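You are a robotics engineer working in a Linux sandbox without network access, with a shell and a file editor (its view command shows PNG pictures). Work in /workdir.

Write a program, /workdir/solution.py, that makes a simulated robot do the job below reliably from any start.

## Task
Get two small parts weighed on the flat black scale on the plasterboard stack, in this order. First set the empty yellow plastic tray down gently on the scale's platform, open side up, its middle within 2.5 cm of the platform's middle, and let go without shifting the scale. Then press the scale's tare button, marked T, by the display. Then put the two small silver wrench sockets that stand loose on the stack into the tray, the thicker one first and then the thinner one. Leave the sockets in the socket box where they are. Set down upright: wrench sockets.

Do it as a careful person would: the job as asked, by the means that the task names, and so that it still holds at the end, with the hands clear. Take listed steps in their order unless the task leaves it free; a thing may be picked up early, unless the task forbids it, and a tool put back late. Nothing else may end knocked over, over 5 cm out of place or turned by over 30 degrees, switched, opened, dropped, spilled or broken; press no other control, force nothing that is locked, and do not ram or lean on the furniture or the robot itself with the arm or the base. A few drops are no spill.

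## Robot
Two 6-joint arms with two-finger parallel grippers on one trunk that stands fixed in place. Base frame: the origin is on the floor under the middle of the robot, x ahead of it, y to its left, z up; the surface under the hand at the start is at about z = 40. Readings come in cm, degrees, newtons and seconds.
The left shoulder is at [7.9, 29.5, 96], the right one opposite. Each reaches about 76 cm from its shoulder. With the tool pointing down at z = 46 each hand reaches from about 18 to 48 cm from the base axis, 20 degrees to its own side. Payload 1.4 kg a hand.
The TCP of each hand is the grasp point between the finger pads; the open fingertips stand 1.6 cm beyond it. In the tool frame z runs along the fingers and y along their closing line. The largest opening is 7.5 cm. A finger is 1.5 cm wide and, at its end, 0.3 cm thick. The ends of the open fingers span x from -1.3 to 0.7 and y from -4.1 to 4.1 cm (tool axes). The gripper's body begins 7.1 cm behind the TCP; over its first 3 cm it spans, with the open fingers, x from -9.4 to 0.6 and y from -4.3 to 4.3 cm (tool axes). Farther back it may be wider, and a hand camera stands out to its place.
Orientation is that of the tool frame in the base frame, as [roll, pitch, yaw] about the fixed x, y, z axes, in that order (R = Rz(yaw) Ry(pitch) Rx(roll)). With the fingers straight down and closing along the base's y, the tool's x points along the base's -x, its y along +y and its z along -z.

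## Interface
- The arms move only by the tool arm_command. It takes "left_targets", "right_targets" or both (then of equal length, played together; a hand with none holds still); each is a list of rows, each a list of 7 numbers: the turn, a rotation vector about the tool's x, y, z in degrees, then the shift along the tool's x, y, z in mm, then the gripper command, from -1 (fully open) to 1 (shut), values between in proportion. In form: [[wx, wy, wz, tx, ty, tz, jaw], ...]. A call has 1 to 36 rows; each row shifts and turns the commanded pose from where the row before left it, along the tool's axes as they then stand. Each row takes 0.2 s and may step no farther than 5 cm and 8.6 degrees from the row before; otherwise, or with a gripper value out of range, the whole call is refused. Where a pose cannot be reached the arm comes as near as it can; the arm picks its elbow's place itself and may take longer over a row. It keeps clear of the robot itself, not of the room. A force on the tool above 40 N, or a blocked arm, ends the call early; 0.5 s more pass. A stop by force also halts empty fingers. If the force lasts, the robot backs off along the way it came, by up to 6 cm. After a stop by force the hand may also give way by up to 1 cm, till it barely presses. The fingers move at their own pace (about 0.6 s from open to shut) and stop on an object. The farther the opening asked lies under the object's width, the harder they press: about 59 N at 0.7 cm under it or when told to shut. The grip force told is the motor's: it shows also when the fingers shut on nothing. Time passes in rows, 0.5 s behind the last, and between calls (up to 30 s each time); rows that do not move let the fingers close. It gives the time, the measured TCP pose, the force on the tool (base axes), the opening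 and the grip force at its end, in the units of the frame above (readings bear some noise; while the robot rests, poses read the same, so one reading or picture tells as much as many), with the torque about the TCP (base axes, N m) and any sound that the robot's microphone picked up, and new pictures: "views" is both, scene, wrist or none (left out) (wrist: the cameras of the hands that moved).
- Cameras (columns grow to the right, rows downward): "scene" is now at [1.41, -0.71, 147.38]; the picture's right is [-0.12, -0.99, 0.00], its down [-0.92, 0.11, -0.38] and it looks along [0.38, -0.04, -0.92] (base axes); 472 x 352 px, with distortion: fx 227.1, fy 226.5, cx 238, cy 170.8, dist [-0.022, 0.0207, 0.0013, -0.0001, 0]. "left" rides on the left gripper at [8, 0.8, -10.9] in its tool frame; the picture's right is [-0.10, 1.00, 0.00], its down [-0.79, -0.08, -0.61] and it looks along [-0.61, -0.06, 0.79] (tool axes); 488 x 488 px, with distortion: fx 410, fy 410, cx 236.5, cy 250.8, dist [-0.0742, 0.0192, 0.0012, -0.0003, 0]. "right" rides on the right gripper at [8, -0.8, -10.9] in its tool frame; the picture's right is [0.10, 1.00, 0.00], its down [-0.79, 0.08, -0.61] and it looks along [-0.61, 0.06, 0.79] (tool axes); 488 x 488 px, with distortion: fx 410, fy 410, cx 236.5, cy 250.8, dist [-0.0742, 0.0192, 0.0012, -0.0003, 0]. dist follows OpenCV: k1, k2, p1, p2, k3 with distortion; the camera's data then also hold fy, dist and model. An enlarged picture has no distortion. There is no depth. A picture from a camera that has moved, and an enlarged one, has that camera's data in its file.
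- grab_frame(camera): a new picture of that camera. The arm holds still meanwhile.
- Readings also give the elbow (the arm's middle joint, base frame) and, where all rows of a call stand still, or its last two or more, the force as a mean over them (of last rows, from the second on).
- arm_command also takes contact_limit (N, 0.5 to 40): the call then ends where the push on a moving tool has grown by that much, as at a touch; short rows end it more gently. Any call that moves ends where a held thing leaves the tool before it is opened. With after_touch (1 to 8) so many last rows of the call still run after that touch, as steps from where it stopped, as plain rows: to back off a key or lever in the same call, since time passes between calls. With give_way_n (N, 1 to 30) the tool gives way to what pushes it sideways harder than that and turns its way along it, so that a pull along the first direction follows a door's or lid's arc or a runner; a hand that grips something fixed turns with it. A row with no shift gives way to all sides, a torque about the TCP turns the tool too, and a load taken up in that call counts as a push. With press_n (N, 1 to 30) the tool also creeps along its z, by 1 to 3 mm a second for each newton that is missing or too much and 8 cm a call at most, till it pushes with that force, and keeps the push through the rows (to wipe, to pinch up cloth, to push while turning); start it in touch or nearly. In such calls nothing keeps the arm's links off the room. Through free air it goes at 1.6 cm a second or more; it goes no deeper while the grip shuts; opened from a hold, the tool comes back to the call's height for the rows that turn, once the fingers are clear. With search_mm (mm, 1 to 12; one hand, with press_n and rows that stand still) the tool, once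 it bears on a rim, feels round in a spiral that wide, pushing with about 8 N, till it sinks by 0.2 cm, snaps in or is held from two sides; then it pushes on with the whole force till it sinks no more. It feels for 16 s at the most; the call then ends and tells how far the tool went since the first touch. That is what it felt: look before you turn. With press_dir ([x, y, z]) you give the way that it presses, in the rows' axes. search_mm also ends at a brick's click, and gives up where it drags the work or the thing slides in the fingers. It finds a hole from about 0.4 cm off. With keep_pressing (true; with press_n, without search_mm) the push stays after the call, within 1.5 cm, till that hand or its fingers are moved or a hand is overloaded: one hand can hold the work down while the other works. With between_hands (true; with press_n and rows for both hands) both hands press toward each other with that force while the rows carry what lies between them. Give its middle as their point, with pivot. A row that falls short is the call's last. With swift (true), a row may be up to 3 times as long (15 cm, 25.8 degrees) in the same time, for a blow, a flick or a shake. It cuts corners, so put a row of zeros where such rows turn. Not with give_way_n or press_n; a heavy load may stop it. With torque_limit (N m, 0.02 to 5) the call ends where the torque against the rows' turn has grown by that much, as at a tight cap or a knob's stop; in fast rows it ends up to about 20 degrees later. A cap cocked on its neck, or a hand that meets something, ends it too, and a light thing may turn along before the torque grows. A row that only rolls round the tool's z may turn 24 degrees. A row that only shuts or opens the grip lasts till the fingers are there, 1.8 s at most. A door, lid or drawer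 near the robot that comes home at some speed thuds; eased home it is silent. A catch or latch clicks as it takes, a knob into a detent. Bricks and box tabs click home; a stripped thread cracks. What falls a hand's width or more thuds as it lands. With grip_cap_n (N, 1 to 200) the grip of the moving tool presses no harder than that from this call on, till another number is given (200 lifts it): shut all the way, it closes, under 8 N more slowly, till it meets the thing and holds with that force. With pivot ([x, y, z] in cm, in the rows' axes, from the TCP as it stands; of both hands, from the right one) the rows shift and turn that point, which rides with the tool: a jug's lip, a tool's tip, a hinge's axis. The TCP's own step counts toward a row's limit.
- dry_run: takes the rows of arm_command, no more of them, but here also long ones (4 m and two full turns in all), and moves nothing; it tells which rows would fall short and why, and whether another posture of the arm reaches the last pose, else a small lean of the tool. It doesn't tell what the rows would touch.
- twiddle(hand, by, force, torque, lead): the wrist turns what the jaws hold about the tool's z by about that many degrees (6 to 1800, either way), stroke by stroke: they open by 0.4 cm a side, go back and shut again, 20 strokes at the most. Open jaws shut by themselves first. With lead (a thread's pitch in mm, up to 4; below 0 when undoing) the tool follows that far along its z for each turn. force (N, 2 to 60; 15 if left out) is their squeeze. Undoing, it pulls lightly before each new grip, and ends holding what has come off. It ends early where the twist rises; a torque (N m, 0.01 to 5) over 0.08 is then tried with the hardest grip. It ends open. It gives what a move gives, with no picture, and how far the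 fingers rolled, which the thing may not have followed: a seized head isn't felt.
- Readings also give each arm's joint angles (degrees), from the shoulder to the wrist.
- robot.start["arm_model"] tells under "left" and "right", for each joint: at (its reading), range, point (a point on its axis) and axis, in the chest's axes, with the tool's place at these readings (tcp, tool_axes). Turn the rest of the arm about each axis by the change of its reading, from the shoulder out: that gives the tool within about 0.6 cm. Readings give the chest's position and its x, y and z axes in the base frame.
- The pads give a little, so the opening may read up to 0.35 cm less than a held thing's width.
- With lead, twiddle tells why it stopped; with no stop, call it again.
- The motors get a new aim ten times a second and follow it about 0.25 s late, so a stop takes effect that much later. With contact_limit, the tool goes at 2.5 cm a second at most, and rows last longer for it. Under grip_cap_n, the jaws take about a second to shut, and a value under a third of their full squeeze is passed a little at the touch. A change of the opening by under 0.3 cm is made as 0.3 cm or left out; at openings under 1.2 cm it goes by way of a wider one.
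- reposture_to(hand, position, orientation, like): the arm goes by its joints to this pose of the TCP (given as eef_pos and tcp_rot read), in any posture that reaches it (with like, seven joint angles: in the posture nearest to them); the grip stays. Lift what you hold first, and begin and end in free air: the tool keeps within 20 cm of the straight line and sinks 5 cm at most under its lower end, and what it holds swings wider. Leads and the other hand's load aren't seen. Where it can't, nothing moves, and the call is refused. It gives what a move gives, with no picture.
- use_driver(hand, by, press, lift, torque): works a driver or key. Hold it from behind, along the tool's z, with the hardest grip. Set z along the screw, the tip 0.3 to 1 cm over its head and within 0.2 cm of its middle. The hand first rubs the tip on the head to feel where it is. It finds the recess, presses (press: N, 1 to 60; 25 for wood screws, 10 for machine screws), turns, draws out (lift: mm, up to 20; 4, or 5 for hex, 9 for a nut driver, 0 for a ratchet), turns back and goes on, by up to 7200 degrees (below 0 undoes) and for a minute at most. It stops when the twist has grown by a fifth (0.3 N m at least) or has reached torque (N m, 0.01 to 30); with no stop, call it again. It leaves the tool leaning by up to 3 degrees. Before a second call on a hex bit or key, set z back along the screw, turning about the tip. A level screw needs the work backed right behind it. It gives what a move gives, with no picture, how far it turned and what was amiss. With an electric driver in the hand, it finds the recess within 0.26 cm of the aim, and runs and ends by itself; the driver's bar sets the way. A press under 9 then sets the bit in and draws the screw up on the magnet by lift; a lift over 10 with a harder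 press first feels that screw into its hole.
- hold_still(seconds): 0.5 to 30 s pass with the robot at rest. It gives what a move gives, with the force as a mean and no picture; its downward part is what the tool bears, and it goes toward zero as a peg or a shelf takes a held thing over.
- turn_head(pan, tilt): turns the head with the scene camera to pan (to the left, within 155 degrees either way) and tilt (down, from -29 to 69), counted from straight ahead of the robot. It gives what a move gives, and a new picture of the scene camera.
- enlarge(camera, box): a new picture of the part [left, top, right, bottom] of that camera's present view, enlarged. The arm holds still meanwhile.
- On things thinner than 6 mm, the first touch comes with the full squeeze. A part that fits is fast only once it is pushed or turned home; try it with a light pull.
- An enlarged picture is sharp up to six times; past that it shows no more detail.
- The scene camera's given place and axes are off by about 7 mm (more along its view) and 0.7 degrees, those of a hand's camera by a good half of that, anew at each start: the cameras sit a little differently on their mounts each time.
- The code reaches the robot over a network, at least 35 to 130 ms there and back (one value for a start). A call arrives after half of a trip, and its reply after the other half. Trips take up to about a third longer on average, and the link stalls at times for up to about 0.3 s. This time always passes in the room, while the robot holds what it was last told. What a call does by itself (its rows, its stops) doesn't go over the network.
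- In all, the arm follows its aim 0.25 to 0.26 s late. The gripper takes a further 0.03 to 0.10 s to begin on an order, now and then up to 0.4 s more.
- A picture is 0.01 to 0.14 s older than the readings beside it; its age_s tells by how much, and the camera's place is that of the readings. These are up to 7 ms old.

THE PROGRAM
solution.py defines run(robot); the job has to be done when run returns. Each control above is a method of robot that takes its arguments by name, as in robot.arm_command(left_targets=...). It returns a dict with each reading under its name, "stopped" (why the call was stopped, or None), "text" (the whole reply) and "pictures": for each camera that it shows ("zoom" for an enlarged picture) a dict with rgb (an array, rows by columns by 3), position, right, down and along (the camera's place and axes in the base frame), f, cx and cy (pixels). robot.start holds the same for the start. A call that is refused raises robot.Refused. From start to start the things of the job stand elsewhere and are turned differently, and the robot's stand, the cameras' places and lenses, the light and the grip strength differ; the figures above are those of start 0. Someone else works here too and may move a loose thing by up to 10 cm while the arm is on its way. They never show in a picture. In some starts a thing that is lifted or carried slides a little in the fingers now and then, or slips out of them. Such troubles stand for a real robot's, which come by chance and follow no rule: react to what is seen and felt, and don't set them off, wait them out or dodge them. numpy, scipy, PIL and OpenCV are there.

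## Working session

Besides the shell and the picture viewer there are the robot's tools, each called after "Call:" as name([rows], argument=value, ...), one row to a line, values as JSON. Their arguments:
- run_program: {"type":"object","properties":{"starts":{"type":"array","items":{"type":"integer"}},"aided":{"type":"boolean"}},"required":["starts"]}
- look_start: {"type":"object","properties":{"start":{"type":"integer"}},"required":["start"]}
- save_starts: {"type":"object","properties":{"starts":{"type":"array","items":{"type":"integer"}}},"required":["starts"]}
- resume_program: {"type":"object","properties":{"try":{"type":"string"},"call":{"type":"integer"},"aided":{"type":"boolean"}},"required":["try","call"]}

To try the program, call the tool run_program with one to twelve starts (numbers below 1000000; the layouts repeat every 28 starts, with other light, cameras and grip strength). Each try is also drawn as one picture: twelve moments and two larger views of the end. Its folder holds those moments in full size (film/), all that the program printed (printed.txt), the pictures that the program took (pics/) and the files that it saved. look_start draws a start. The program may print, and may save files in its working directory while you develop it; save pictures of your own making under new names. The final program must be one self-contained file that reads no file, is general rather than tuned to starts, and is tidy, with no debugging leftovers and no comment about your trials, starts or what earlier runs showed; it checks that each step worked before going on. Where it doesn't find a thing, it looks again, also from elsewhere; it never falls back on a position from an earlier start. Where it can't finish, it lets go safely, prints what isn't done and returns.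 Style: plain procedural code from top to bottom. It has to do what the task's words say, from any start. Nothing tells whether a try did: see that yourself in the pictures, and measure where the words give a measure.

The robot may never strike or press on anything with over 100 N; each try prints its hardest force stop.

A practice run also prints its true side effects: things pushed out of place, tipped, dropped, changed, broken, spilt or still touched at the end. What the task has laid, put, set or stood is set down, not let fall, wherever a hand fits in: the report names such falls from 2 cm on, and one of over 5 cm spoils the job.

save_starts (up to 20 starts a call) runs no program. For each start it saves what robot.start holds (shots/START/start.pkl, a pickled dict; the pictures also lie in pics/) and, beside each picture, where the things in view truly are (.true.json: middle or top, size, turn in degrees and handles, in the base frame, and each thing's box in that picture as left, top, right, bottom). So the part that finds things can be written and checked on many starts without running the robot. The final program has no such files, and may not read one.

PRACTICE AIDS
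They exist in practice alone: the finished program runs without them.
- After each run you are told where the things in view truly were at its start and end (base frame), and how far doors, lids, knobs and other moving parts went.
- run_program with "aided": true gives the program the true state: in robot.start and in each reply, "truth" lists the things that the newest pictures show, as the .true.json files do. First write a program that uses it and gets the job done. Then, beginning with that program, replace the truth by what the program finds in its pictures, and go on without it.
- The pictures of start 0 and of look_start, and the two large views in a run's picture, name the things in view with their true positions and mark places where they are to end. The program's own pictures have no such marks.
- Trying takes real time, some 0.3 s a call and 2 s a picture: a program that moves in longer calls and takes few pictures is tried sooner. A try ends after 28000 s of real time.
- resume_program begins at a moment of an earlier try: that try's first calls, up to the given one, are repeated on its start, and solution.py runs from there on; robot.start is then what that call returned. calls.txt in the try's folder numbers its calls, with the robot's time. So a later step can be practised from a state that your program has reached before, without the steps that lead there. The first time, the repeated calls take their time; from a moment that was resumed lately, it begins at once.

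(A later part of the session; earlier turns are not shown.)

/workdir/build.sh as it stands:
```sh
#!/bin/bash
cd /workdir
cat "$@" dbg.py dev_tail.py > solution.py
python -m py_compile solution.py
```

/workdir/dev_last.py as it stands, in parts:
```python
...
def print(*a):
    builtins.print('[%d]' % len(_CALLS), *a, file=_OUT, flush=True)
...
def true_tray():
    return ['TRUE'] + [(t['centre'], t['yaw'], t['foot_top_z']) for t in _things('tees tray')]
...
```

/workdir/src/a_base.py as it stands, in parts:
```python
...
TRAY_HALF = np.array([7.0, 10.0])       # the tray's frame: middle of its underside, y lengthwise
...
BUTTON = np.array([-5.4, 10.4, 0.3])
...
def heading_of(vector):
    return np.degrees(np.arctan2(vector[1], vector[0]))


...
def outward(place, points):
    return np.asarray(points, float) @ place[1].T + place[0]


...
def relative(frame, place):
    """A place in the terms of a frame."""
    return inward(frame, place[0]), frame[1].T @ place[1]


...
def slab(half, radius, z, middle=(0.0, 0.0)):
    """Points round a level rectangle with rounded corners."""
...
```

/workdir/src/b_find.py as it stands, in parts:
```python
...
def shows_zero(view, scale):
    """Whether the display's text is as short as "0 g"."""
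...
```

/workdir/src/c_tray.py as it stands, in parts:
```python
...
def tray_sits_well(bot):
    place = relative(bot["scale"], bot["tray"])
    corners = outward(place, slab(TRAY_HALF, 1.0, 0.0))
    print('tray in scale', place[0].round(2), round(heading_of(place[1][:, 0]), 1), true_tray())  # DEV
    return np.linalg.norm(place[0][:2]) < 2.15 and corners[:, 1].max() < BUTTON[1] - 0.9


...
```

```bash
cd /workdir && cat src/b_find.py
```

```text
# ---------------------------------------------------------------- finding things from the head

def blobs(mask, points, smallest):
    """Middle, long side, short side and heading of the long side of each patch in a top view."""
    count, labels = cv2.connectedComponents(mask.astype(np.uint8))
    found = []
    for label in np.nonzero(np.bincount(labels.ravel(), minlength=count)[1:] >= smallest)[0] + 1:
        middle, sides, angle = cv2.minAreaRect(points[labels == label][:, :2].astype(np.float32))
        found.append((np.array(middle), max(sides), min(sides), angle + 90 * (sides[1] > sides[0])))
    return found


def without_tray(view):
    hidden = cv2.dilate((yellowness(view) > 0.5).astype(np.uint8), np.ones((5, 5), np.uint8))
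    return dict(view, hidden=np.maximum(hidden, view.get("hidden", hidden)))


def spot_scale(view, middle, half):
    """The scale's place, from its pale display and white T on the black top, or None."""
    light = lightness(view)
    view = without_tray(view)
    top, points = top_view(view, np.where(view["hidden"] > 0, np.percentile(light, 2), light).astype(np.float32),
                           np.r_[middle[:2], PLATFORM], half, 0.15)
    pale = cv2.morphologyEx(top, cv2.MORPH_TOPHAT, np.ones((23, 23), np.uint8)) > 0.55
    best, best_score = None, 0.65
    for centre, length, width, angle in blobs(pale, points, 200):
        if abs(length - 2 * DISPLAY_HALF[0]) > 1.0 or not 1.4 < width < 3.2:
            continue
        for rotation in (yaw(angle), yaw(angle + 180)):
            place = np.r_[centre, PLATFORM] - rotation @ DISPLAY, rotation
            letter = sample(top, (outward(place, BUTTON + grid(span(0.4, 0.2), span(0.4, 0.2), [0])) - points[0, 0])[:, 1::-1] / 0.15)
            place, support = fit(view, light, SCALE_SHAPE, place, [1, 1, 0.01, 0.01, 0.01, 5], (6, 4, 3), 0.04)
            if np.ptp(letter) > 0.3 and support > best_score:
                best, best_score = place, support
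    return best


def spot_tray(view, middle, half):
    """The place of the yellow patch that has the tray's size, standing at the middle's height, or None."""
    yellow = yellowness(view)
    top, points = top_view(view, yellow, middle + TRAY_HEIGHT * UP, half, 0.3)
    best, best_score = None, 0.5
    for centre, length, width, angle in blobs(top > 0.5, points, 1200):
        if not (16 < length < 26 and 11 < width < 20):
            continue
        place = np.r_[centre, middle[2]], yaw(angle % 180 - 90)
        place, support = fit(view, yellow, TRAY_SHAPE, place, [3, 3, 0.01, 0.01, 0.01, 10], (20, 12, 6, 3), 0.08)
        if support > best_score:
            best, best_score = place, support
    return best


def face(bot, pan, tilt):
    if bot.get("head") != (pan, tilt):
        bot["readings"] = bot["robot"].turn_head(pan=pan, tilt=tilt)
        bot["scene"] = view_of(bot["readings"]["pictures"]["scene"])
        bot["head"] = pan, tilt


def search(bot, spot):
    """Find the scale or the tray in a wide picture, from one side after another, and measure it in a close one."""
    for pan, tilt, middle in ((0, 66, [48, 0]), (-30, 62, [48, -35]), (30, 62, [48, 35]), (0, 56, [65, 0])):
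        face(bot, pan, tilt)
        middle, half = np.r_[middle, BOARD], np.array([28, 52])
        place = spot(head_view(bot, middle, half * [1, 0.9]), middle, half)
        if place is not None:
            place = spot(head_view(bot, place[0], 15), np.r_[place[0][:2], ground_at(bot, place[0])], (18, 18))
        if place is not None:
            return place
    return None


def ground_at(bot, point):
    """The height of the scale or of the board, whichever lies under a point."""
    return PLATFORM if "scale" in bot and beyond(bot["scale"], SCALE_MIDDLE, SCALE_HALF, point) < 0 else BOARD


def find_scale(bot):
    """Find the scale, and from its known size how far along its view the head camera truly sits."""
    bot["scale"] = search(bot, spot_scale) or give_up("the scale was not found")
    view = head_view(bot, bot["scale"][0], 15)
    seen, support = fit(view, lightness(view), SCALE_SHAPE, bot["scale"], [4, 4, 4, 0.01, 0.01, 2], (8, 6, 4, 3), 0.04)
    if support > 0.7:
        bot["head offset"] = (bot["scale"][0] - seen[0]) @ view["place"][1][:, 2]


def survey(bot):
    """Measure the scale and the tray afresh. Returns the close picture of the scale."""
    face(bot, 0, 66)
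    view = head_view(bot, bot["scale"][0], 17)
    scale, support = fit(without_tray(view), lightness(view), SCALE_SHAPE, bot["scale"],
                         [1, 1, 0.01, 0.01, 0.01, 3], (12, 8, 6, 4, 3), 0.04)
    if support < 0.55:
        scale = search(bot, spot_scale) or give_up("the scale was not found")
        view = head_view(bot, scale[0], 17)
    bot["scale"] = scale
    tray = spot_tray(view, scale[0], (16, 22))
    if tray is None or np.linalg.norm(tray[0] - scale[0]) > 6:
        tray = search(bot, spot_tray) or give_up("the tray was not found")
    bot["tray"] = tray
    return view


def shows_zero(view, scale):
    """Whether the display's text is as short as "0 g"."""
    points = outward(scale, DISPLAY + grid(span(2.8, 0.05), span(0.45, 0.15) + 0.15, [0]))
    light = sample(lightness(view), project(view, points)).reshape(-1, 7)
    ink = np.percentile(light, 75) - light.min(1)
    columns = np.nonzero(ink > max(0.45 * ink.max(), 0.15))[0]
    print('display', round(float(ink.max()), 2), len(columns) and round(np.ptp(columns) * 0.05, 2))  # DEV
    return len(columns) > 0 and 2.0 < 0.05 * np.ptp(columns) < 3.4


def follow_tray(view, guess, spread, least):
    """The tray's place near a guess, or None. The spread tells how unsure its position, height and tilt are."""
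    yellow = yellowness(view)
    sideways, height, tilt = spread
    sought = seek(view, yellow, TRAY_SHAPE, guess, grid(span(4, 0.4), span(4, 0.4), [0]), 6, 0.7)
    fits = [fit(view, yellow, TRAY_SHAPE, place, [sideways, sideways, height, tilt, tilt, 5], wide + (20, 12, 6, 4, 3), 0.08)
            for place, wide in itertools.product((guess, sought), ((), (50, 35)))]
    best = max(support for _, support in fits)
    print('tray support', np.round([support for _, support in fits], 2))  # DEV
    return next(place for place, support in fits if support > best - 0.03) if best > least else None


def follow_socket(view, guess, width, reach):
    """A socket's place near a guess, from its polished mouth and then its whole outline, or None."""
    pixel = inward(view["place"], guess[0])[2] / view["lens"][0, 0]
    size = width / pixel
    image, mouth = glitter(view, 5, size / 5), socket_shape(width, SOCKET_HEIGHT - 0.15, 1.5 * pixel)
    place = seek(view, image, mouth, guess, grid(span(reach, 0.2), span(reach, 0.2), span(1.5, 0.75)), size / 10, 0.7)
    place, first = fit(view, image, mouth, place, [2, 2, 2, 3, 3, 0.01], size * np.array([0.2, 0.12, 0.06, 0.04]), 0.08)
    place, second = fit(view, glitter(view, 3, 7), socket_shape(width, -0.03, 1.5 * pixel), place,
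                        [1, 1, 1, 4, 4, 0.01], (10, 6, 4, 3), 0.06)
    print('socket support', round(first, 2), round(second, 2), turn_vector(place[1] @ guess[1].T).round(1))  # DEV
    return place if first > 0.3 and second > 0.45 else None


def spot_sockets(view, middle, half, ground, least):
    """Foot and bore of each socket that stands on the ground's height: a round dark hole in a bright rim."""
    step, bores = 0.08, np.arange(1.2, 2.4, 0.08)
    top, points = top_view(view, lightness(view), np.r_[middle[:2], ground + SOCKET_HEIGHT], half, step)
    slopes = np.array(np.gradient(top)) / step
    slopes /= np.linalg.norm(slopes, axis=0) + 0.8
    offsets = np.array(np.meshgrid(span(1.6, step), span(1.6, step), indexing="ij"))
    distance = np.linalg.norm(offsets, axis=0) + 1e-6
    rings = [np.exp(-((distance - bore / 2) / 0.06) ** 2) for bore in bores]
    scores = np.array([sum(cv2.filter2D(slope, -1, offset / distance * ring / ring.sum())
                           for slope, offset in zip(slopes, offsets)) for ring in rings])
    best, found = scores.max(0), []
    for row, column in np.argwhere((best == cv2.dilate(best, np.ones((25, 25)))) & (best > least)):
        bore = np.average(bores, weights=np.maximum(scores[:, row, column] - 0.7 * best[row, column], 0))
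        pixel = project(view, points[row, column])
        if 1.38 < bore < 2.05 and ((pixel > 20) & (pixel < np.array(view["rgb"].shape[1::-1]) - 20)).all():
            found.append((points[row, column] - SOCKET_HEIGHT * UP, bore))
            print('hole', found[-1][0].round(1), round(bore, 2), round(float(best[row, column]), 2))  # DEV
    return found


def beyond(place, middle, half, points):
    """How far points lie outside a level rectangle in a frame; negative within it."""
    excess = np.abs(inward(place, points)[..., :2] - middle) - half
    return np.linalg.norm(np.maximum(excess, 0), axis=-1) + np.minimum(excess.max(-1), 0)


def sockets_in_tray(bot):
    tray = bot["tray"]
    found = spot_sockets(head_view(bot, tray[0], 12), tray[0], (13, 13), tray[0][2] + TRAY_FLOOR, 0.6)
    return [socket for socket in found if beyond(tray, 0, TRAY_HALF, socket[0]) < -1]


def loose_sockets(bot, wanted):
    """The sockets that stand on the stack, the widest first; the search spreads from beside the scale's display."""
    beside = outward(bot["scale"], [-9, 22, 0])
    tiles = sorted(grid([34, 54], [-45, -15, 15, 45], [BOARD]), key=lambda tile: np.linalg.norm(tile - beside))
    found = []
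    for (pan, tilt), tile in itertools.product(((0, 66), (30, 62), (-30, 62)), [beside] + tiles):
        face(bot, pan, tilt)
        for foot, bore in spot_sockets(head_view(bot, tile, 12), tile, (16, 22), BOARD, 0.66):
            if (beyond(bot["scale"], SCALE_MIDDLE, SCALE_HALF, foot) > 0.5
                    and all(np.linalg.norm(foot - other[0]) > 2 for other in found)):
                found.append((foot, bore))
        if len(found) >= wanted:
            break
    return sorted(found, key=lambda socket: -socket[1])
```

```bash
cd /workdir && cat src/c_tray.py
```

```text
# ---------------------------------------------------------------- getting ready

def get_ready(robot):
    start = robot.start
    bot = {"robot": robot, "readings": start, "head offset": 0.0}
    for hand in SIDE:
        model, view = start["arm_model"][hand], view_of(start["pictures"][hand])
        arm = bot[hand] = {key: np.array(model[key], float)[JOINTS] for key in ("axis", "point", "at", "range")}
        arm["chest"] = np.array(start["chest position"], float)
        arm["shoulder"] = arm["chest"] + arm["point"][0]
        arm["tool"] = np.array(model["tcp"], float), Rotation.from_matrix(np.transpose(model["tool_axes"])).as_matrix()
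        arm["low"], arm["high"] = arm["range"].T + np.outer([1, -1], [3, 1.0, 24, 3, 3, 3])
        arm["command"], arm["opening"], arm["error"] = arm["at"], FULL_OPENING, ORIGIN
        arm["view"], arm["mount"] = view, relative(read_place(bot, hand), view["place"])
    return bot


def calibrate(bot, hand):
    """Look at the fingers against several backgrounds until both stand out."""
    views = [bot[hand]["view"]]
    for x, y, height in ((24, 22, 22), (28, 27, 19), (32, 32, 20), (36, 18, 26)):
        move(bot, hand, (np.array([x, y * SIDE[hand], BOARD + height]), tool_axes(0, 0)), 3.0)
        views.append(hand_view(bot, hand))
        shift, clearness = calibrate_mount(bot, hand, views)
        if clearness > 0.55:
            break
    if clearness > 0.25:
        bot[hand]["mount"] = shifted(bot[hand]["mount"], shift)


# ---------------------------------------------------------------- the tray

def tray_goal(bot, flipped):
    """The tray's place on the platform, a little off the middle so that the button stays free."""
    return compose(bot["scale"], (TRAY_SHIFT, yaw(180 * flipped)))


def tray_sits_well(bot):
    place = relative(bot["scale"], bot["tray"])
    corners = outward(place, slab(TRAY_HALF, 1.0, 0.0))
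    print('tray in scale', place[0].round(2), round(heading_of(place[1][:, 0]), 1), true_tray())  # DEV
    return np.linalg.norm(place[0][:2]) < 2.15 and corners[:, 1].max() < BUTTON[1] - 0.9


def plan_tray(bot):
    """Choose a hand and a pinch on one wall (in the tray's frame) with which it reaches the tray and its goal."""
    options = itertools.product(("right", "left"), (0, 180, 90, 270), (0.0, 2.0, 4.0), (20, 26, 31, 36, 41))
    options = sorted(options, key=lambda option: option[3] + 3 * option[2] + 30 * (option[1] % 180 > 0))
    for spare, (hand, heading, back, lean) in itertools.product((2.0, 1.0, 0.0), options):
        across = np.abs(yaw(heading).T @ np.r_[TRAY_HALF, 0])[1]
        pinch = yaw(heading) @ [-back, SIDE[hand] * (across - 0.15), TRAY_HEIGHT - 1.0], tool_axes(heading, lean)
        flipped = (bot["scale"][1] @ pinch[1])[0, 2] < 0
        places = compose(bot["tray"], pinch), compose(tray_goal(bot, flipped), pinch)
        if all(place[1][0, 2] > -0.1 and reachable(bot, hand, place, spare) for place in places):
            print('spare', spare, hand, heading, back, lean)  # DEV
            return hand, pinch, flipped
    give_up("the tray lies out of reach")


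def close_in(bot, hand, place, rough=False):
    """Go to a place near the tray, putting the hand's error right by its pictures of the tray.

    Returns the last picture, or None if the hand was stopped or the tray is not where it should be.
    """
    before = bot[hand]["error"]
    for _ in range(3):
        if not move(bot, hand, place, 1.2):
            break
        view = hand_view(bot, hand)
        seen = follow_tray(view, bot["tray"], (3, 1.5, 4) if rough else (1.5, 0.5, 1), 0.6)
        if seen is None:
            break
        align(bot, hand, seen, bot["tray"])
        print('on tray', error_of(bot, hand))  # DEV
        if np.linalg.norm(bot[hand]["error"][0] - before[0]) > (4.5 if rough else 3.0):
            break
        if rough or np.linalg.norm(hand_place(bot, hand)[0] - place[0]) < 1.3:
            return dict(view, place=camera_place(bot, hand))
    bot[hand]["error"] = before
    return None


def pinch_tray(bot, hand, pinch):
    """Lead the fingers down either side of the wall by the hand's camera and shut them."""
    target = compose(bot["tray"], pinch)
    ahead = yaw(heading_of(target[1][:, 2]))
    room = 3.0 - 0.75 * np.abs(pinch[0][:2]).min()
    bot[hand]["opening"] = FULL_OPENING
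    move(bot, hand, overhead(target))
    for back, height in ((room + 7, 7.5), (room, 4.0), (0, 0)):
        if not close_in(bot, hand, shifted(target, ahead @ [-back, 0, height]), rough=height > 5):
            return False
    if np.linalg.norm(hand_place(bot, hand)[0] - target[0]) > 0.6:
        move(bot, hand, target, 1.0)
    grip(bot, hand, 2.0)
    grip(bot, hand, 0.0, grip_cap_n=200)
    return holds_tray(bot, hand)


def holds_tray(bot, hand):
    return 0.08 < opening_of(bot, hand) < 0.9


def watch_tray(bot, hand, hold, over_scale):
    """The carried tray's place as the head sees it; over the scale also how far its free end sags."""
    wrist = hand_place(bot, hand)
    guess = compose(wrist, relative(hold, ORIGIN))
    view = head_view(bot, guess[0], 17)
    tilted = follow_tray(view, guess, (3, 0.6, 5), 0.4) if over_scale else None
    if tilted is not None:
        sag = turn([np.clip(turn_vector(tilted[1] @ guess[1].T)[0], -6, 6), 0, 0])
        guess = wrist[0] + sag @ (guess[0] - wrist[0]), sag @ guess[1]
    return follow_tray(view, guess, (3, 0.01, 0.01), 0.4) or guess


def carry_tray(bot, hand, flipped):
    """Lift the pinched tray, bring it over the platform and lower it; the head camera checks each stage."""
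    hold = relative(bot["tray"], hand_place(bot, hand))
    goal = tray_goal(bot, flipped)
    way = yielding(bot, hand, compose(goal, hold)[0])
    lifted = np.r_[bot["tray"][0][:2], PLATFORM + 2.8], bot["tray"][1]
    stops = [lifted, ((lifted[0] + goal[0] + 2.6 * UP) / 2, goal[1]), shifted(goal, 2.4 * UP),
             shifted(goal, 0.7 * way + 0.8 * UP), shifted(goal, 0.7 * way)]
    trail = []
    for index, stop in enumerate(stops):
        trail.append(read_place(bot, hand))
        arrived = move(bot, hand, compose(stop, hold), 1.2)
        if not holds_tray(bot, hand):
            return
        if not arrived:
            retrace(bot, hand, trail)
            return
        tray = watch_tray(bot, hand, hold, index > 0)
        print('tray', (tray[0] - goal[0]).round(2), turn_vector(tray[1] @ goal[1].T).round(1), opening_of(bot, hand), true_tray())  # DEV
        hold = relative(tray, hand_place(bot, hand))
    move(bot, hand, compose(goal, hold), 0.2)
    print('down', robot_truth(bot))  # DEV


def let_go(bot, hand, gap):
    """Ease the grip, open to so much more than the held width and rise straight out."""
    width = opening_of(bot, hand)
    if width < FULL_OPENING - 1:
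        grip(bot, hand, width + 0.4)
        grip(bot, hand, width + gap)
    nudge(bot, hand, 5.5 * UP, 0.8)
    park(bot, hand)


def set_tray(bot):
    """Move the tray until the head sees it sit well on the platform."""
    for _ in range(6):
        if tray_sits_well(bot):
            return
        hand, pinch, flipped = plan_tray(bot)
        if pinch_tray(bot, hand, pinch):
            carry_tray(bot, hand, flipped)
        let_go(bot, hand, 2.0)
        bot[hand]["error"] = ORIGIN
        survey(bot)
    if not tray_sits_well(bot):
        give_up("the tray would not come to rest on the platform")


# ---------------------------------------------------------------- the tare button

def plan_button(bot):
    """Choose a hand and a pose with its shut fingers on the button, leaning away from the tray."""
    for spare, lean, hand in itertools.product((2.0, 1.0, 0.0), (15, 21, 27, 33), SIDE):
        heading = 0 if bot["scale"][1][0, 0] > 0 else 180
        axes = tool_axes(heading, lean, -13 if heading == 0 else 13)
        touch = compose(bot["scale"], (BUTTON + [0, 0.1, 0] - axes @ FINGERTIP, axes))
        if reachable(bot, hand, shifted(touch, -0.8 * UP), spare):
            print('button plan', spare, lean, hand)  # DEV
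            return hand, touch
    give_up("the tare button lies out of reach")


def reach_button(bot, hand, touch):
    """Lead the shut fingers to just above the button by the hand's camera; tell whether they got there."""
    ahead = yaw(heading_of(touch[1][:, 2] * [1, 0, 0]))
    bot[hand]["opening"] = 0.0
    move(bot, hand, overhead(touch))
    for back, height in ((6, 7.0), (0, 3.0), (0, 1.0), (0, 0.7), (0, 0.5)):
        view = close_in(bot, hand, shifted(touch, ahead @ [-back, 0, height]), rough=height > 5)
        if view is None:
            return False
        view, light = without_tray(view), lightness(view)
        seen = seek(view, light, PANEL_SHAPE, bot["scale"], grid(span(1.2, 0.1), span(1.2, 0.1), [0]), 3, 0.5)
        seen, support = fit(view, light, PANEL_SHAPE, seen, [1, 1, 0.05, 0.01, 0.01, 0.01], (6, 4, 3), 0.04)
        if support > 0.5:
            align(bot, hand, seen, bot["scale"])
        off = hand_place(bot, hand)[0] - touch[0]
        print('button', round(support, 2), error_of(bot, hand), 'off', off.round(2))  # DEV
        if off[2] < 1.5 and np.linalg.norm(off[:2]) < (0.3 if height > 0.5 else 0.55):
            return True
    return False


def tare(bot):
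    """Press the button until the display shows zero; where it can't be read, the button's click must do."""
    clicks = 0
    for force in (3, 4, 6, 9, 12):
        hand, touch = plan_button(bot)
        if reach_button(bot, hand, touch):
            press_down(bot, hand, force, 6)
            clicks += "click" in bot["readings"]["text"]
            print('pressed', (hand_place(bot, hand)[0] - touch[0]).round(2), clicks)  # DEV
        nudge(bot, hand, 3 * UP)
        park(bot, hand)
        view = survey(bot)
        if not tray_sits_well(bot):
            set_tray(bot)
        elif shows_zero(view, bot["scale"]) or clicks > 1:
            return
        bot[hand]["error"] = ORIGIN
    give_up("the display does not show zero")
```

```bash
cd /workdir && cat src/d_sockets.py; cat dbg.py dev_tail.py; cat summ.py show.sh
```

```text
# ---------------------------------------------------------------- the sockets

def clearance(bot, place, width, others):
    """The least distance from the hand, open round a socket, to the scale, the tray's walls and the other sockets."""
    edge = np.concatenate([np.linspace(a, b, 3, endpoint=False) for a, b in zip(FINGER, FINGER[1:])])
    edge = np.r_[edge, [[-1.95, 0.5, 0.25], [-2.8, 1.0, -1.5], [0.6, 2.0, -3.7], [0.6, 2.9, -5.5]]] + [0, width / 2 + 0.6, 0]
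    points = outward(place, np.r_[edge, edge * [1, -1, 1], grid([6, 8, 10], [-2.5, 0, 2.5], [-9.0])])
    things = [(beyond(bot["scale"], SCALE_MIDDLE, SCALE_HALF, points), PLATFORM - 0.5),
              (np.abs(beyond(bot["tray"], 0, TRAY_HALF - 0.15, points)) - 0.15, bot["tray"][0][2] + TRAY_HEIGHT)]
    things += [(np.linalg.norm((points - foot)[:, :2], axis=1) - SOCKET_WIDTHS[0] / 2, foot[2] + SOCKET_HEIGHT)
               for foot in others]
    return min(np.maximum(aside, points[:, 2] - top).min() for aside, top in things)


def socket_grasp(foot, heading, lean):
    axes = tool_axes(heading, lean)
    return foot + 1.9 * UP - axes @ PAD, axes


def plan_socket(bot, foot, width, others):
    """Choose a hand, its place at the socket, a spot in the tray and how far the hand swings on the way."""
    spots = outward(bot["tray"], grid(span(4.0, 0.5), span(6.0, 0.5), [TRAY_FLOOR]))
    spots = [spot for spot in spots if all(np.linalg.norm(spot - other) > 4.0 for other in others)]
    headings = sorted(range(-90, 91, 15), key=abs)
    for room, spare, hand, lean in itertools.product((0.4, 0.1, -0.3), (2.2, 1.2, 0.5, 0.0), SIDE, (18, 24, 30, 36)):
        grasps = ((heading, socket_grasp(foot, heading, lean)) for heading in headings)
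        heading, grasp = next(((heading, grasp) for heading, grasp in grasps if clearance(bot, grasp, width, others) > room
                               and reachable(bot, hand, grasp, spare)), (None, None))
        spots.sort(key=lambda spot: np.linalg.norm(spot - bot[hand]["shoulder"]))
        for last in () if grasp is None else (0, -15 * SIDE[hand], -30 * SIDE[hand]):
            spot = next((spot for spot in spots if clearance(bot, socket_grasp(spot, last, lean), width, others) > room + 0.3), None)
            if spot is not None and reachable(bot, hand, socket_grasp(spot, last, lean), spare):
                print('socket plan', spare, room, hand, lean, heading, inward(bot["tray"], spot).round(1), last)  # DEV
                return hand, grasp, spot, last - heading
    give_up("a socket lies out of reach")


def see_socket(bot, hand, guess, width, reach):
    corners = outward(guess, grid([-1, 1], [-1, 1], [0]) * (reach + 1.5) + SOCKET_HEIGHT / 2 * UP)
    return follow_socket(hand_view(bot, hand, corners), guess, width, reach)


def holds_socket(bot, hand, width):
    return abs(opening_of(bot, hand) - width) < 0.45


def take_socket(bot, hand, foot, width, grasp):
    """Lead the fingers down either side of the socket by the hand's camera and shut them."""
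    socket = foot, np.eye(3)
    bot[hand]["opening"] = width + 1.2
    upright = socket_grasp(foot, heading_of(grasp[1][:, 2]), 18)
    stops = [shifted(upright, -13 * upright[1][:, 2])] + [shifted(grasp, height * UP) for height in (6.0, 3.0, 2.6)]
    move(bot, hand, overhead(upright))
    for stop, reach in zip(stops, (4.0, 2.0, 1.0, 0.6)):
        seen = move(bot, hand, stop, 1.2) and see_socket(bot, hand, socket, width, reach)
        if not seen:
            return False
        shift = outward(seen, 1.9 * UP) - outward(socket, 1.9 * UP)
        if np.linalg.norm(shift) > reach + 0.8:
            return False
        align(bot, hand, shifted(socket, shift), socket)
        print('socket', shift.round(2), error_of(bot, hand), 'off', (hand_place(bot, hand)[0] - grasp[0]).round(2))  # DEV
        if reach < 1.5 and np.linalg.norm((hand_place(bot, hand)[0] - grasp[0])[:2]) < 0.25:
            break
    if not move(bot, hand, grasp, 0.6):
        return False
    seen = see_socket(bot, hand, socket, width, 0.6)  # DEV
    print('at socket', seen and (outward(seen, 1.9 * UP) - outward(socket, 1.9 * UP)).round(2), (hand_place(bot, hand)[0] - grasp[0]).round(2))  # DEV
    grip(bot, hand, 0.0, grip_cap_n=200)
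    return holds_socket(bot, hand, width)


def carry_socket(bot, hand, foot, width, spot, swing):
    """Lift the socket over the tray's rim and stand it on the spot; the hand's camera checks each stage."""
    hold = relative((foot, np.eye(3)), hand_place(bot, hand))
    above = bot["tray"][0][2] + TRAY_HEIGHT + 1.8
    last = spot + yielding(bot, hand, spot)
    stops = [(np.r_[foot[:2], above], np.eye(3)), (np.r_[last[:2], above], yaw(swing)), (last, yaw(swing))]
    trail = []
    for index, stop in enumerate(stops):
        trail.append(read_place(bot, hand))
        arrived = close_in(bot, hand, compose(stop, hold)) if index == 1 else move(bot, hand, compose(stop, hold), 1.2)
        if not holds_socket(bot, hand, width):
            return
        if not arrived:
            retrace(bot, hand, trail)
            return
        print('held', compose(hand_place(bot, hand), relative(hold, ORIGIN))[0].round(2), opening_of(bot, hand), robot_truth(bot) and true_sockets())  # DEV
    move(bot, hand, compose((spot, yaw(swing)), hold), 0.25)
    print('down', spot.round(2), robot_truth(bot), true_sockets())  # DEV


def load_tray(bot):
    """Stand the sockets in the tray one after the other, each time going by what the head sees there."""
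    for _ in range(10):
        survey(bot)
        set_tray(bot)
        inside = sockets_in_tray(bot)
        missing = SOCKET_WIDTHS[len(inside):]
        if not missing:
            return
        loose = loose_sockets(bot, len(missing))
        if len(loose) < len(missing):
            give_up("a socket was not found standing on the stack")
        foot, width = loose[0][0], missing[0]
        hand, grasp, spot, swing = plan_socket(bot, foot, width, [other[0] for other in inside + loose[1:]])
        taken = take_socket(bot, hand, foot, width, grasp)
        if taken:
            carry_socket(bot, hand, foot, width, spot, swing)
        let_go(bot, hand, 1.1)
        if not taken:
            bot[hand]["error"] = ORIGIN
    give_up("the sockets would not stay in the tray")


# ---------------------------------------------------------------- the job

def look_round(bot):
    for hand in SIDE:
        calibrate(bot, hand)
        park(bot, hand)
    find_scale(bot)
    survey(bot)


def clear_off(bot):
    """Set down whatever a hand still holds, and take both hands away."""
    for hand in SIDE:
        try:
            if bot[hand]["opening"] == 0 and opening_of(bot, hand) > 0.08:
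                press_down(bot, hand, 2, 20)
            let_go(bot, hand, 1.1)
        except bot["robot"].Refused as refusal:
            print("The %s hand could not be taken away: %s" % (hand, refusal))


def run(robot):
    bot = get_ready(robot)
    steps = [(look_round, "finding the scale and the tray"), (set_tray, "setting the tray on the scale"),
             (tare, "pressing the tare button"), (load_tray, "putting both sockets into the tray")]
    for index, (step, _) in enumerate(steps):
        try:
            step(bot)
        except (Stuck, robot.Refused) as trouble:
            clear_off(bot)
            print("Stopped: %s. Not done: %s." % (trouble, ", ".join(name for _, name in steps[index:])))
            return
    print("Done: the tray stands on the tared scale with both sockets in it.")
# appended in development only: overlays of every fit
import os
OVER=[]
_fit=fit
def fit(view,image,shape,place,spread,reaches,least):
    p,s=_fit(view,image,shape,place,spread,reaches,least)
    im=np.clip((view['rgb'][:,:,::-1]/255.)**.7*255,0,255).astype(np.uint8).copy()
    for pl,col in ((place,(255,200,0)),(p,(0,0,255))):
        for q in outline(view,shape,pl,6.0)[1]: cv2.circle(im,tuple(np.int32(np.round(q))),1,col,-1)
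    cv2.putText(im,'%d c%d s=%.2f'%(len(OVER),len(globals().get('_CALLS',[])),s),(3,18),0,0.6,(0,255,0),2)
    OVER.append(im)
    return p,s


# ---- development wrapper
import pickle, traceback, time, builtins
_OUT = open('out.txt', 'w')
np.set_printoptions(suppress=True, linewidth=200)
_CALLS, _NOTES = [], []
def print(*a):
    builtins.print('[%d]' % len(_CALLS), *a, file=_OUT, flush=True)
def _fmt(v): return np.round(v, 2).tolist()
class _Proxy:
    def __init__(s, r): s._r = r; s.start = r.start; s.Refused = r.Refused
    def __getattr__(s, name):
        def call(**k):
            r = getattr(s._r, name)(**k)
            _CALLS.append((name, k, r))
            if name == 'arm_command':
                h = 'left' if 'left_targets' in k else 'right'
                _MOVES.append(dict(call=len(_CALLS), hand=h, rows=k[h + '_targets'], options={a: b for a, b in k.items() if 'targets' not in a}, read={a: b for a, b in r.items() if a not in ('pictures', 'truth')}))
                extra = [l for l in r['text'].split('\n') if not l.startswith(('left_', 'right_', 'time', 'chest', 'head', 'truth')) and 'allow a turn' not in l]
                builtins.print('   .%d' % len(_CALLS), r['time'], h[0], len(k[h + '_targets']), {a: (b if a != 'press_dir' else '') for a, b in k.items() if 'targets' not in a} or '', r[h + '_eef_pos'], 'F', r[h + '_force'], 'w', r[h + '_grip_width'], r[h + '_gripper_force'], r['stopped'] or '', extra or '', file=_OUT, flush=True)
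            return r
        return call
_hand_view, _head_view = hand_view, head_view
_VIEWS = []
def hand_view(bot, hand, points=None):
    v = _hand_view(bot, hand, points)
    _VIEWS.append(dict(v, rgb=v['rgb'].astype(np.uint8), cam=hand, call=len(_CALLS), tool=hand_place(bot, hand), error=bot[hand]['error'], points=points, opening=opening_of(bot, hand), truth=_CALLS[-1][2].get('truth')))
    return v
def head_view(bot, middle, half):
    v = _head_view(bot, middle, half)
    _VIEWS.append(dict(v, rgb=v['rgb'].astype(np.uint8), cam='scene', call=len(_CALLS), middle=middle, half=half, truth=_CALLS[-1][2].get('truth')))
    return v
def _things(name):
    for c in _CALLS[::-1]:
        f = [t for t in c[2].get('truth') or [] if t['name'] == name and 'centre' in t]
        if f: return f
    return []
def true_tray():
    return ['TRUE'] + [(t['centre'], t['yaw'], t['foot_top_z']) for t in _things('tees tray')]
def true_sockets():
    return ['TRUE'] + [(t['size'][0], t['centre'], t.get('foot_top_z')) for t in _things('wrench socket')]
def robot_truth(bot):
    if bot['robot'].start.get('truth'): bot['robot'].grab_frame(camera='scene')
    return true_tray()
def error_of(bot, hand):
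    return 'err', bot[hand]['error'][0].round(2).tolist(), turn_vector(bot[hand]['error'][1]).round(1).tolist()
def true_button():
    return [t.get('now') for t in _things('mixing scale tare button')]
_move = move
def move(bot, hand, place, speed=2.5, **options):
    ok = _move(bot, hand, place, speed, **options)
    d = relative(place, hand_place(bot, hand))
    builtins.print('        miss', (hand_place(bot, hand)[0] - place[0]).round(2), turn_vector(d[1]).round(1), file=_OUT)
    return ok
_MOVES, _BOT = [], []
_get_ready = get_ready
def get_ready(robot):
    _BOT.append(_get_ready(robot))
    return _BOT[0]
_run = run
def run(robot):
    try:
        _run(_Proxy(robot))
    except Exception:
        builtins.print(traceback.format_exc()[-600:]); print(traceback.format_exc())
    pickle.dump(_VIEWS, open('views.pkl', 'wb'))
    pickle.dump((_MOVES, {a: b for a, b in robot.start.items() if a != 'pictures'}), open('moves.pkl', 'wb'))
    os.makedirs('over', exist_ok=True)
    for i, im in enumerate(OVER):
        cv2.imwrite('over_%03d.jpg' % i, im)
import sys,glob,re
for d in sorted(glob.glob('runs/%s_start*'%sys.argv[1]),key=lambda s:int(s.split('start')[1])):
    t=open(d+'/out.txt').read(); L=t.split('\n'); out=[]
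    for i,l in enumerate(L):
        if 'socket plan' in l: out.append('plan '+' '.join(l.split('socket plan')[1].split()))
        elif 'tray in scale' in l: x='T'+''.join(re.findall(r'\[[^\]]*\]',l)[1:2]).replace(' 0.  ]',']').replace('  ',' '); out+=[x] if not out or out[-1][0]!='T' else []
        elif re.match(r'\[\d+\] down',l):
            m=[x for x in L[:i] if x.startswith('        miss')][-1]; out.append('down z%+.2f'%float(re.findall(r'-?\d+\.\d*',m)[2]))
        elif 'pressed' in l: out.append('press')
        elif l.startswith('   .') and re.search(r'left the|slip|stopp|force|blocked|thud|short|Force|FORCE',l.split(' w ')[-1]): out.append('!!'+l.split()[0]+' '+l.split(' w ')[-1][:110])
        elif 'Done' in l or 'Stuck' in l or 'Error' in l or 'Not done' in l or 'Stopped' in l: out.append(l[:100])
    print(d[9:],' | '.join(out))
#!/bin/bash
# join the miss lines to their calls
awk '/^        miss/{sub(/^ +/,""); printf " %s", $0; next} {printf "\n%s", $0}' $1/out.txt | sed 's/  */ /g; s/array//g' | cut -c1-${2:-220}
```

```bash
cd /workdir && python - <<'EOF'
import re
p='src/c_tray.py'; s=open(p).read()
s=s.replace('''def tray_sits_well(bot):
    place = relative(bot["scale"], bot["tray"])
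    corners = outward(place, slab(TRAY_HALF, 1.0, 0.0))
    print('tray in scale', place[0].round(2), round(heading_of(place[1][:, 0]), 1), true_tray())  # DEV
    return np.linalg.norm(place[0][:2]) < 2.15 and corners[:, 1].max() < BUTTON[1] - 0.9
''','''def tray_sits_well(bot):
    """Whether the tray is near the platform's middle and, until the scale is tared, clear of the button."""
    place = relative(bot["scale"], bot["tray"])
    offset, corners = np.linalg.norm(place[0][:2]), outward(place, slab(TRAY_HALF, 1.0, 0.0))
    print('tray in scale', place[0].round(2), round(heading_of(place[1][:, 0]), 1), true_tray())  # DEV
    if bot["tared"]:
        return offset < 2.35
    return offset < 2.15 and corners[:, 1].max() < BUTTON[1] - 0.9
''')
s=s.replace('''"head offset": 0.0}''','''"head offset": 0.0, "tared": False}''')
s=s.replace('''        elif shows_zero(view, bot["scale"]) or clicks > 1:
            return
''','''        elif shows_zero(view, bot["scale"]) or clicks > 1:
            bot["tared"] = True
            return
''')
open(p,'w').write(s)
EOF
./build.sh src/a_base.py src/b_find.py src/c_tray.py src/d_sockets.py && echo ok
```

```text
ok
```

Call:
run_program(starts=[46,52,66,53,47,54,55,74], aided=true)

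```text
start 46: the program ran to its end; ended at 125 s after 112 calls; force stops 0; side effects: none; picture: runs/020_start46/film.png
truly, at the start (base frame, cm): tees tray middle [54.1, -19.8, 42.2], turned -178.0 degrees; mixing scale pan top [54.1, 3.2, 41.8], turned -178.0 degrees; mixing scale tare button middle [48.3, 13.4, 41.9], slid to -0.0 (shut 0.0, open 0.2); wrench socket middle [47.8, 19.3, 41.3], turned -21.0 degrees; tees tray top [54.1, -19.8, 40.3], turned -178.0 degrees; wrench socket middle [39.4, 21.5, 41.3], turned -110.0 degrees; mixing scale middle [54.0, 5.0, 40.9], turned -178.0 degrees; battery pack middle [58.4, -57.9, 43.8], turned -176.0 degrees; grey wire offcut middle [57.9, 37.7, 40.7]; twin and earth drum middle [49.2, 49.0, 45.5], turned -150.0 degrees
truly, at the end (base frame, cm): tees tray middle [53.7, 1.6, 44.0], turned -179.0 degrees; mixing scale pan top [54.1, 3.2, 41.8], turned -178.0 degrees; mixing scale tare button middle [48.3, 13.4, 41.9], slid to -0.0 (shut 0.0, open 0.2); wrench socket middle [50.0, 6.9, 43.5], turned -23.0 degrees; tees tray top [53.7, 1.6, 42.1], turned -179.0 degrees; wrench socket middle [50.5, 2.2, 43.5], turned -114.0 degrees; twin and earth drum middle [49.2, 49.0, 45.5], turned -150.0 degrees; battery pack middle [58.4, -57.9, 43.8], turned -176.0 degrees; grey wire offcut middle [57.9, 37.7, 40.7]
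truly, parts that move: mixing scale tare button slides from 0 (shut) to 2 (open) mm: -0 at the start, -0 to 2 on the way, -0 at the end; black tool case lid turns from 0 (shut) to 105 (open) degrees: -0 at the start, -0 to -0 on the way, -0 at the end

start 52: the program ran to its end; ended at 160 s after 137 calls; force stops 0; side effects: none; picture: runs/020_start52/film.png
truly, at the start (base frame, cm): tees tray middle [48.7, -23.6, 42.2], turned -178.0 degrees; mixing scale pan top [54.1, 3.2, 41.8], turned -178.0 degrees; mixing scale tare button middle [48.3, 13.4, 41.9], slid to -0.0 (shut 0.0, open 0.2); wrench socket middle [53.0, 21.5, 41.3], turned 99.0 degrees; tees tray top [48.7, -23.6, 40.3], turned -178.0 degrees; wrench socket middle [40.1, 28.7, 41.3], turned 47.0 degrees; mixing scale middle [54.0, 5.0, 40.9], turned -178.0 degrees; grey wire offcut middle [57.9, 37.7, 40.7]; twin and earth drum middle [49.2, 49.0, 45.5], turned -150.0 degrees
truly, at the end (base frame, cm): tees tray middle [53.3, 1.7, 44.0], turned 180.0 degrees; mixing scale pan top [54.1, 3.2, 41.8], turned -178.0 degrees; mixing scale tare button middle [48.3, 13.4, 41.9], slid to -0.0 (shut 0.0, open 0.2); wrench socket middle [50.0, 7.4, 43.5], turned 96.0 degrees; tees tray top [53.3, 1.7, 42.1], turned 180.0 degrees; wrench socket middle [50.2, 3.4, 43.5], turned 42.0 degrees; twin and earth drum middle [49.2, 49.0, 45.5], turned -150.0 degrees; battery pack middle [58.4, -57.9, 43.8], turned -176.0 degrees; grey wire offcut middle [57.9, 37.7, 40.7]
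truly, parts that move: mixing scale tare button slides from 0 (shut) to 2 (open) mm: -0 at the start, -0 to 2 on the way, -0 at the end; angle grinder switch slides from 0 (shut) to 12 (open) mm: 0 at the start, 0 to 0 on the way, 0 at the end; bare grinder spindle turns from 0 (shut) to 360 (open) degrees: -0 at the start, -0 to -0 on the way, -0 at the end; black tool case lid turns from 0 (shut) to 105 (open) degrees: -0 at the start, -0 to -0 on the way, -0 at the end; black tool case handle turns from 0 (shut) to 90 (open) degrees: -0 at the start, -0 to -0 on the way, -0 at the end

start 66: the program ran to its end; ended at 146 s after 128 calls; force stops 0; side effects: none; picture: runs/020_start66/film.png
truly, at the start (base frame, cm): tees tray middle [58.7, -26.8, 42.2], turned -178.0 degrees; mixing scale pan top [54.0, 3.2, 41.8], turned -178.0 degrees; mixing scale tare button middle [48.3, 13.4, 41.9], slid to -0.0 (shut 0.0, open 0.2); wrench socket middle [52.0, 19.0, 41.3], turned -180.0 degrees; tees tray top [58.7, -26.8, 40.3], turned -178.0 degrees; wrench socket middle [37.8, 20.0, 41.3], turned 58.0 degrees; mixing scale middle [54.0, 5.0, 40.9], turned -178.0 degrees; battery pack middle [58.4, -57.9, 43.8], turned -176.0 degrees
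truly, at the end (base frame, cm): tees tray middle [54.4, 2.0, 44.0], turned -179.0 degrees; mixing scale pan top [54.0, 3.2, 41.8], turned -178.0 degrees; mixing scale tare button middle [48.2, 13.4, 41.9], slid to -0.0 (shut 0.0, open 0.2); wrench socket middle [50.5, 7.7, 43.5], turned 178.0 degrees; tees tray top [54.4, 2.0, 42.1], turned -179.0 degrees; wrench socket middle [51.2, 3.2, 43.5], turned 58.0 degrees; twin and earth drum middle [49.2, 49.0, 45.5], turned -150.0 degrees; battery pack middle [58.4, -57.9, 43.8], turned -176.0 degrees; grey wire offcut middle [57.9, 37.7, 40.7]
truly, parts that move: mixing scale tare button slides from 0 (shut) to 2 (open) mm: -0 at the start, -0 to 2 on the way, -0 at the end; angle grinder switch slides from 0 (shut) to 12 (open) mm: 0 at the start, 0 to 0 on the way, 0 at the end; black tool case lid turns from 0 (shut) to 105 (open) degrees: -0 at the start, -0 to -0 on the way, -0 at the end; black tool case handle turns from 0 (shut) to 90 (open) degrees: -0 at the start, -0 to -0 on the way, -0 at the end

start 53: the program ran to its end; ended at 37 s after 32 calls; force stops 0; side effects: none; picture: runs/020_start53/film.png
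truly, at the start (base frame, cm): tees tray middle [55.6, -28.2, 42.2], turned -178.0 degrees; mixing scale pan top [49.0, 3.2, 41.8], turned -178.0 degrees; mixing scale tare button middle [43.3, 13.4, 41.9], slid to -0.0 (shut 0.0, open 0.2); wrench socket middle [52.4, 19.1, 41.3], turned -105.0 degrees; tees tray top [55.6, -28.2, 40.3], turned -178.0 degrees; wrench socket middle [41.3, 20.1, 41.3], turned 122.0 degrees; mixing scale middle [49.0, 5.0, 40.9], turned -178.0 degrees; grey wire offcut middle [52.9, 37.7, 40.7]; battery pack middle [53.4, -57.9, 43.8], turned -176.0 degrees; twin and earth drum middle [44.2, 49.0, 45.5], turned -150.0 degrees; angle grinder middle [69.3, -56.3, 46.0], turned -176.0 degrees; angle grinder switch middle [71.8, -56.6, 46.8], slid to 0.0 (shut 0.0, open 1.2)
truly, at the end (base frame, cm): tees tray middle [59.9, -37.1, 42.2], turned -179.0 degrees; mixing scale pan top [49.0, 3.2, 41.8], turned -178.0 degrees; mixing scale tare button middle [43.3, 13.4, 41.9], slid to -0.0 (shut 0.0, open 0.2); wrench socket middle [52.4, 19.1, 41.3], turned -105.0 degrees; tees tray top [59.9, -37.1, 40.3], turned -179.0 degrees; wrench socket middle [41.3, 20.1, 41.3], turned 122.0 degrees; twin and earth drum middle [44.2, 49.0, 45.5], turned -150.0 degrees; battery pack middle [53.4, -57.9, 43.8], turned -176.0 degrees; grey wire offcut middle [52.9, 37.7, 40.7]
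truly, parts that move: mixing scale tare button slides from 0 (shut) to 2 (open) mm: -0 at the start, -0 to -0 on the way, -0 at the end; angle grinder switch slides from 0 (shut) to 12 (open) mm: 0 at the start, 0 to 0 on the way, 0 at the end; bare grinder spindle turns from 0 (shut) to 360 (open) degrees: -0 at the start, -0 to -0 on the way, -0 at the end

start 47: the program ran to its end; ended at 128 s after 110 calls; force stops 0; side effects: none; picture: runs/020_start47/film.png
truly, at the start (base frame, cm): tees tray middle [51.0, -28.7, 42.2], turned -178.0 degrees; mixing scale pan top [44.1, 3.2, 41.8], turned -178.0 degrees; mixing scale tare button middle [38.3, 13.4, 41.9], slid to -0.0 (shut 0.0, open 0.2); wrench socket middle [46.4, 19.2, 41.3], turned -107.0 degrees; tees tray top [51.0, -28.7, 40.3], turned -178.0 degrees; wrench socket middle [35.6, 21.1, 41.3], turned 4.0 degrees; mixing scale middle [44.0, 5.0, 40.9], turned -178.0 degrees; grey wire offcut middle [47.9, 37.7, 40.7]
truly, at the end (base frame, cm): tees tray middle [43.5, 2.0, 44.0], turned -178.0 degrees; mixing scale pan top [44.1, 3.2, 41.8], turned -178.0 degrees; mixing scale tare button middle [38.3, 13.4, 41.9], slid to -0.0 (shut 0.0, open 0.2); wrench socket middle [38.9, 7.5, 43.5], turned -106.0 degrees; tees tray top [43.5, 2.0, 42.1], turned -178.0 degrees; wrench socket middle [39.5, 2.8, 43.5], turned 2.0 degrees; twin and earth drum middle [39.2, 49.0, 45.5], turned -150.0 degrees; battery pack middle [48.4, -57.9, 43.8], turned -176.0 degrees; grey wire offcut middle [47.9, 37.7, 40.7]
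truly, parts that move: mixing scale tare button slides from 0 (shut) to 2 (open) mm: -0 at the start, -0 to 2 on the way, -0 at the end; black tool case lid turns from 0 (shut) to 105 (open) degrees: -0 at the start, -0 to -0 on the way, -0 at the end; black tool case handle turns from 0 (shut) to 90 (open) degrees: -0 at the start, -0 to -0 on the way, -0 at the end

start 54: the program ran to its end; ended at 134 s after 112 calls; force stops 0; side effects: none; picture: runs/020_start54/film.png
truly, at the start (base frame, cm): tees tray middle [47.3, -30.5, 42.2], turned -178.0 degrees; mixing scale pan top [49.1, 3.2, 41.8], turned -178.0 degrees; mixing scale tare button middle [43.3, 13.4, 41.9], slid to -0.0 (shut 0.0, open 0.2); wrench socket middle [54.2, 21.4, 41.3], turned -159.0 degrees; tees tray top [47.3, -30.5, 40.3], turned -178.0 degrees; mixing scale middle [49.0, 5.0, 40.9], turned -178.0 degrees; grey wire offcut middle [52.9, 37.7, 40.7]; battery pack middle [53.4, -57.9, 43.8], turned -176.0 degrees; twin and earth drum middle [44.2, 49.0, 45.5], turned -150.0 degrees
truly, at the end (base frame, cm): tees tray middle [48.4, 1.9, 44.0], turned -178.0 degrees; mixing scale pan top [49.1, 3.2, 41.8], turned -178.0 degrees; mixing scale tare button middle [43.3, 13.4, 41.9], slid to -0.0 (shut 0.0, open 0.2); wrench socket middle [44.2, 7.3, 43.5], turned -143.0 degrees; tees tray top [48.4, 1.9, 42.1], turned -178.0 degrees; wrench socket middle [44.1, 3.1, 43.5], turned 45.0 degrees; twin and earth drum middle [44.2, 49.0, 45.5], turned -150.0 degrees; battery pack middle [53.4, -57.9, 43.8], turned -176.0 degrees; grey wire offcut middle [52.9, 37.7, 40.7]
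truly, parts that move: mixing scale tare button slides from 0 (shut) to 2 (open) mm: -0 at the start, -0 to 2 on the way, -0 at the end; bare grinder spindle turns from 0 (shut) to 360 (open) degrees: -0 at the start, -0 to -0 on the way, -0 at the end; black tool case lid turns from 0 (shut) to 105 (open) degrees: -0 at the start, -0 to -0 on the way, -0 at the end; black tool case handle turns from 0 (shut) to 90 (open) degrees: -0 at the start, -0 to -0 on the way, -0 at the end

start 55: the program ran to its end; ended at 127 s after 114 calls; force stops 0; side effects: none; picture: runs/020_start55/film.png
truly, at the start (base frame, cm): tees tray middle [57.0, -23.6, 42.2], turned -178.0 degrees; mixing scale pan top [49.0, 3.2, 41.8], turned -178.0 degrees; mixing scale tare button middle [43.3, 13.4, 41.9], slid to -0.0 (shut 0.0, open 0.2); wrench socket middle [45.4, 20.1, 41.3], turned 128.0 degrees; tees tray top [57.0, -23.6, 40.3], turned -178.0 degrees; wrench socket middle [35.8, 19.4, 41.3], turned -142.0 degrees; mixing scale middle [49.0, 5.0, 40.9], turned -178.0 degrees; grey wire offcut middle [52.9, 37.7, 40.7]; twin and earth drum middle [44.2, 49.0, 45.5], turned -150.0 degrees
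truly, at the end (base frame, cm): tees tray middle [48.7, 1.8, 44.0], turned -179.0 degrees; mixing scale pan top [49.0, 3.2, 41.8], turned -178.0 degrees; mixing scale tare button middle [43.3, 13.4, 41.9], slid to -0.0 (shut 0.0, open 0.2); wrench socket middle [44.3, 7.3, 43.5], turned 128.0 degrees; tees tray top [48.7, 1.8, 42.1], turned -179.0 degrees; wrench socket middle [44.5, 3.3, 43.5], turned -142.0 degrees; twin and earth drum middle [44.2, 49.0, 45.5], turned -150.0 degrees; battery pack middle [53.4, -57.9, 43.8], turned -176.0 degrees; grey wire offcut middle [52.9, 37.7, 40.7]
truly, parts that move: mixing scale tare button slides from 0 (shut) to 2 (open) mm: -0 at the start, -0 to 2 on the way, -0 at the end; angle grinder switch slides from 0 (shut) to 12 (open) mm: 0 at the start, 0 to 0 on the way, 0 at the end; bare grinder spindle turns from 0 (shut) to 360 (open) degrees: -0 at the start, -0 to -0 on the way, -0 at the end; black tool case lid turns from 0 (shut) to 105 (open) degrees: -0 at the start, -0 to -0 on the way, -0 at the end

start 74: the program ran to its end; ended at 127 s after 110 calls; force stops 0; side effects: none; picture: runs/020_start74/film.png
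truly, at the start (base frame, cm): tees tray middle [54.1, -19.8, 42.2], turned -178.0 degrees; mixing scale pan top [54.1, 3.2, 41.8], turned -178.0 degrees; mixing scale tare button middle [48.3, 13.4, 41.9], slid to -0.0 (shut 0.0, open 0.2); wrench socket middle [47.8, 19.3, 41.3], turned -21.0 degrees; tees tray top [54.1, -19.8, 40.3], turned -178.0 degrees; mixing scale middle [54.0, 5.0, 40.9], turned -178.0 degrees; grey wire offcut middle [57.9, 37.7, 40.7]; twin and earth drum middle [49.2, 49.0, 45.5], turned -150.0 degrees
truly, at the end (base frame, cm): tees tray middle [53.6, 1.9, 44.0], turned -179.0 degrees; mixing scale pan top [54.1, 3.2, 41.8], turned -178.0 degrees; mixing scale tare button middle [48.3, 13.4, 41.9], slid to -0.0 (shut 0.0, open 0.2); wrench socket middle [49.7, 7.2, 43.5], turned -21.0 degrees; tees tray top [53.6, 1.9, 42.1], turned -179.0 degrees; wrench socket middle [50.9, 2.6, 43.5], turned -107.0 degrees; twin and earth drum middle [49.2, 49.0, 45.5], turned -150.0 degrees; battery pack middle [58.4, -57.9, 43.8], turned -176.0 degrees; grey wire offcut middle [57.9, 37.7, 40.7]
truly, parts that move: mixing scale tare button slides from 0 (shut) to 2 (open) mm: -0 at the start, -0 to 2 on the way, -0 at the end; angle grinder switch slides from 0 (shut) to 12 (open) mm: 0 at the start, 0 to 0 on the way, 0 at the end; bare grinder spindle turns from 0 (shut) to 360 (open) degrees: -0 at the start, -0 to -0 on the way, -0 at the end; black tool case lid turns from 0 (shut) to 105 (open) degrees: -0 at the start, -0 to -0 on the way, -0 at the end; black tool case handle turns from 0 (shut) to 90 (open) degrees: -0 at the start, -0 to -0 on the way, -0 at the end
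```

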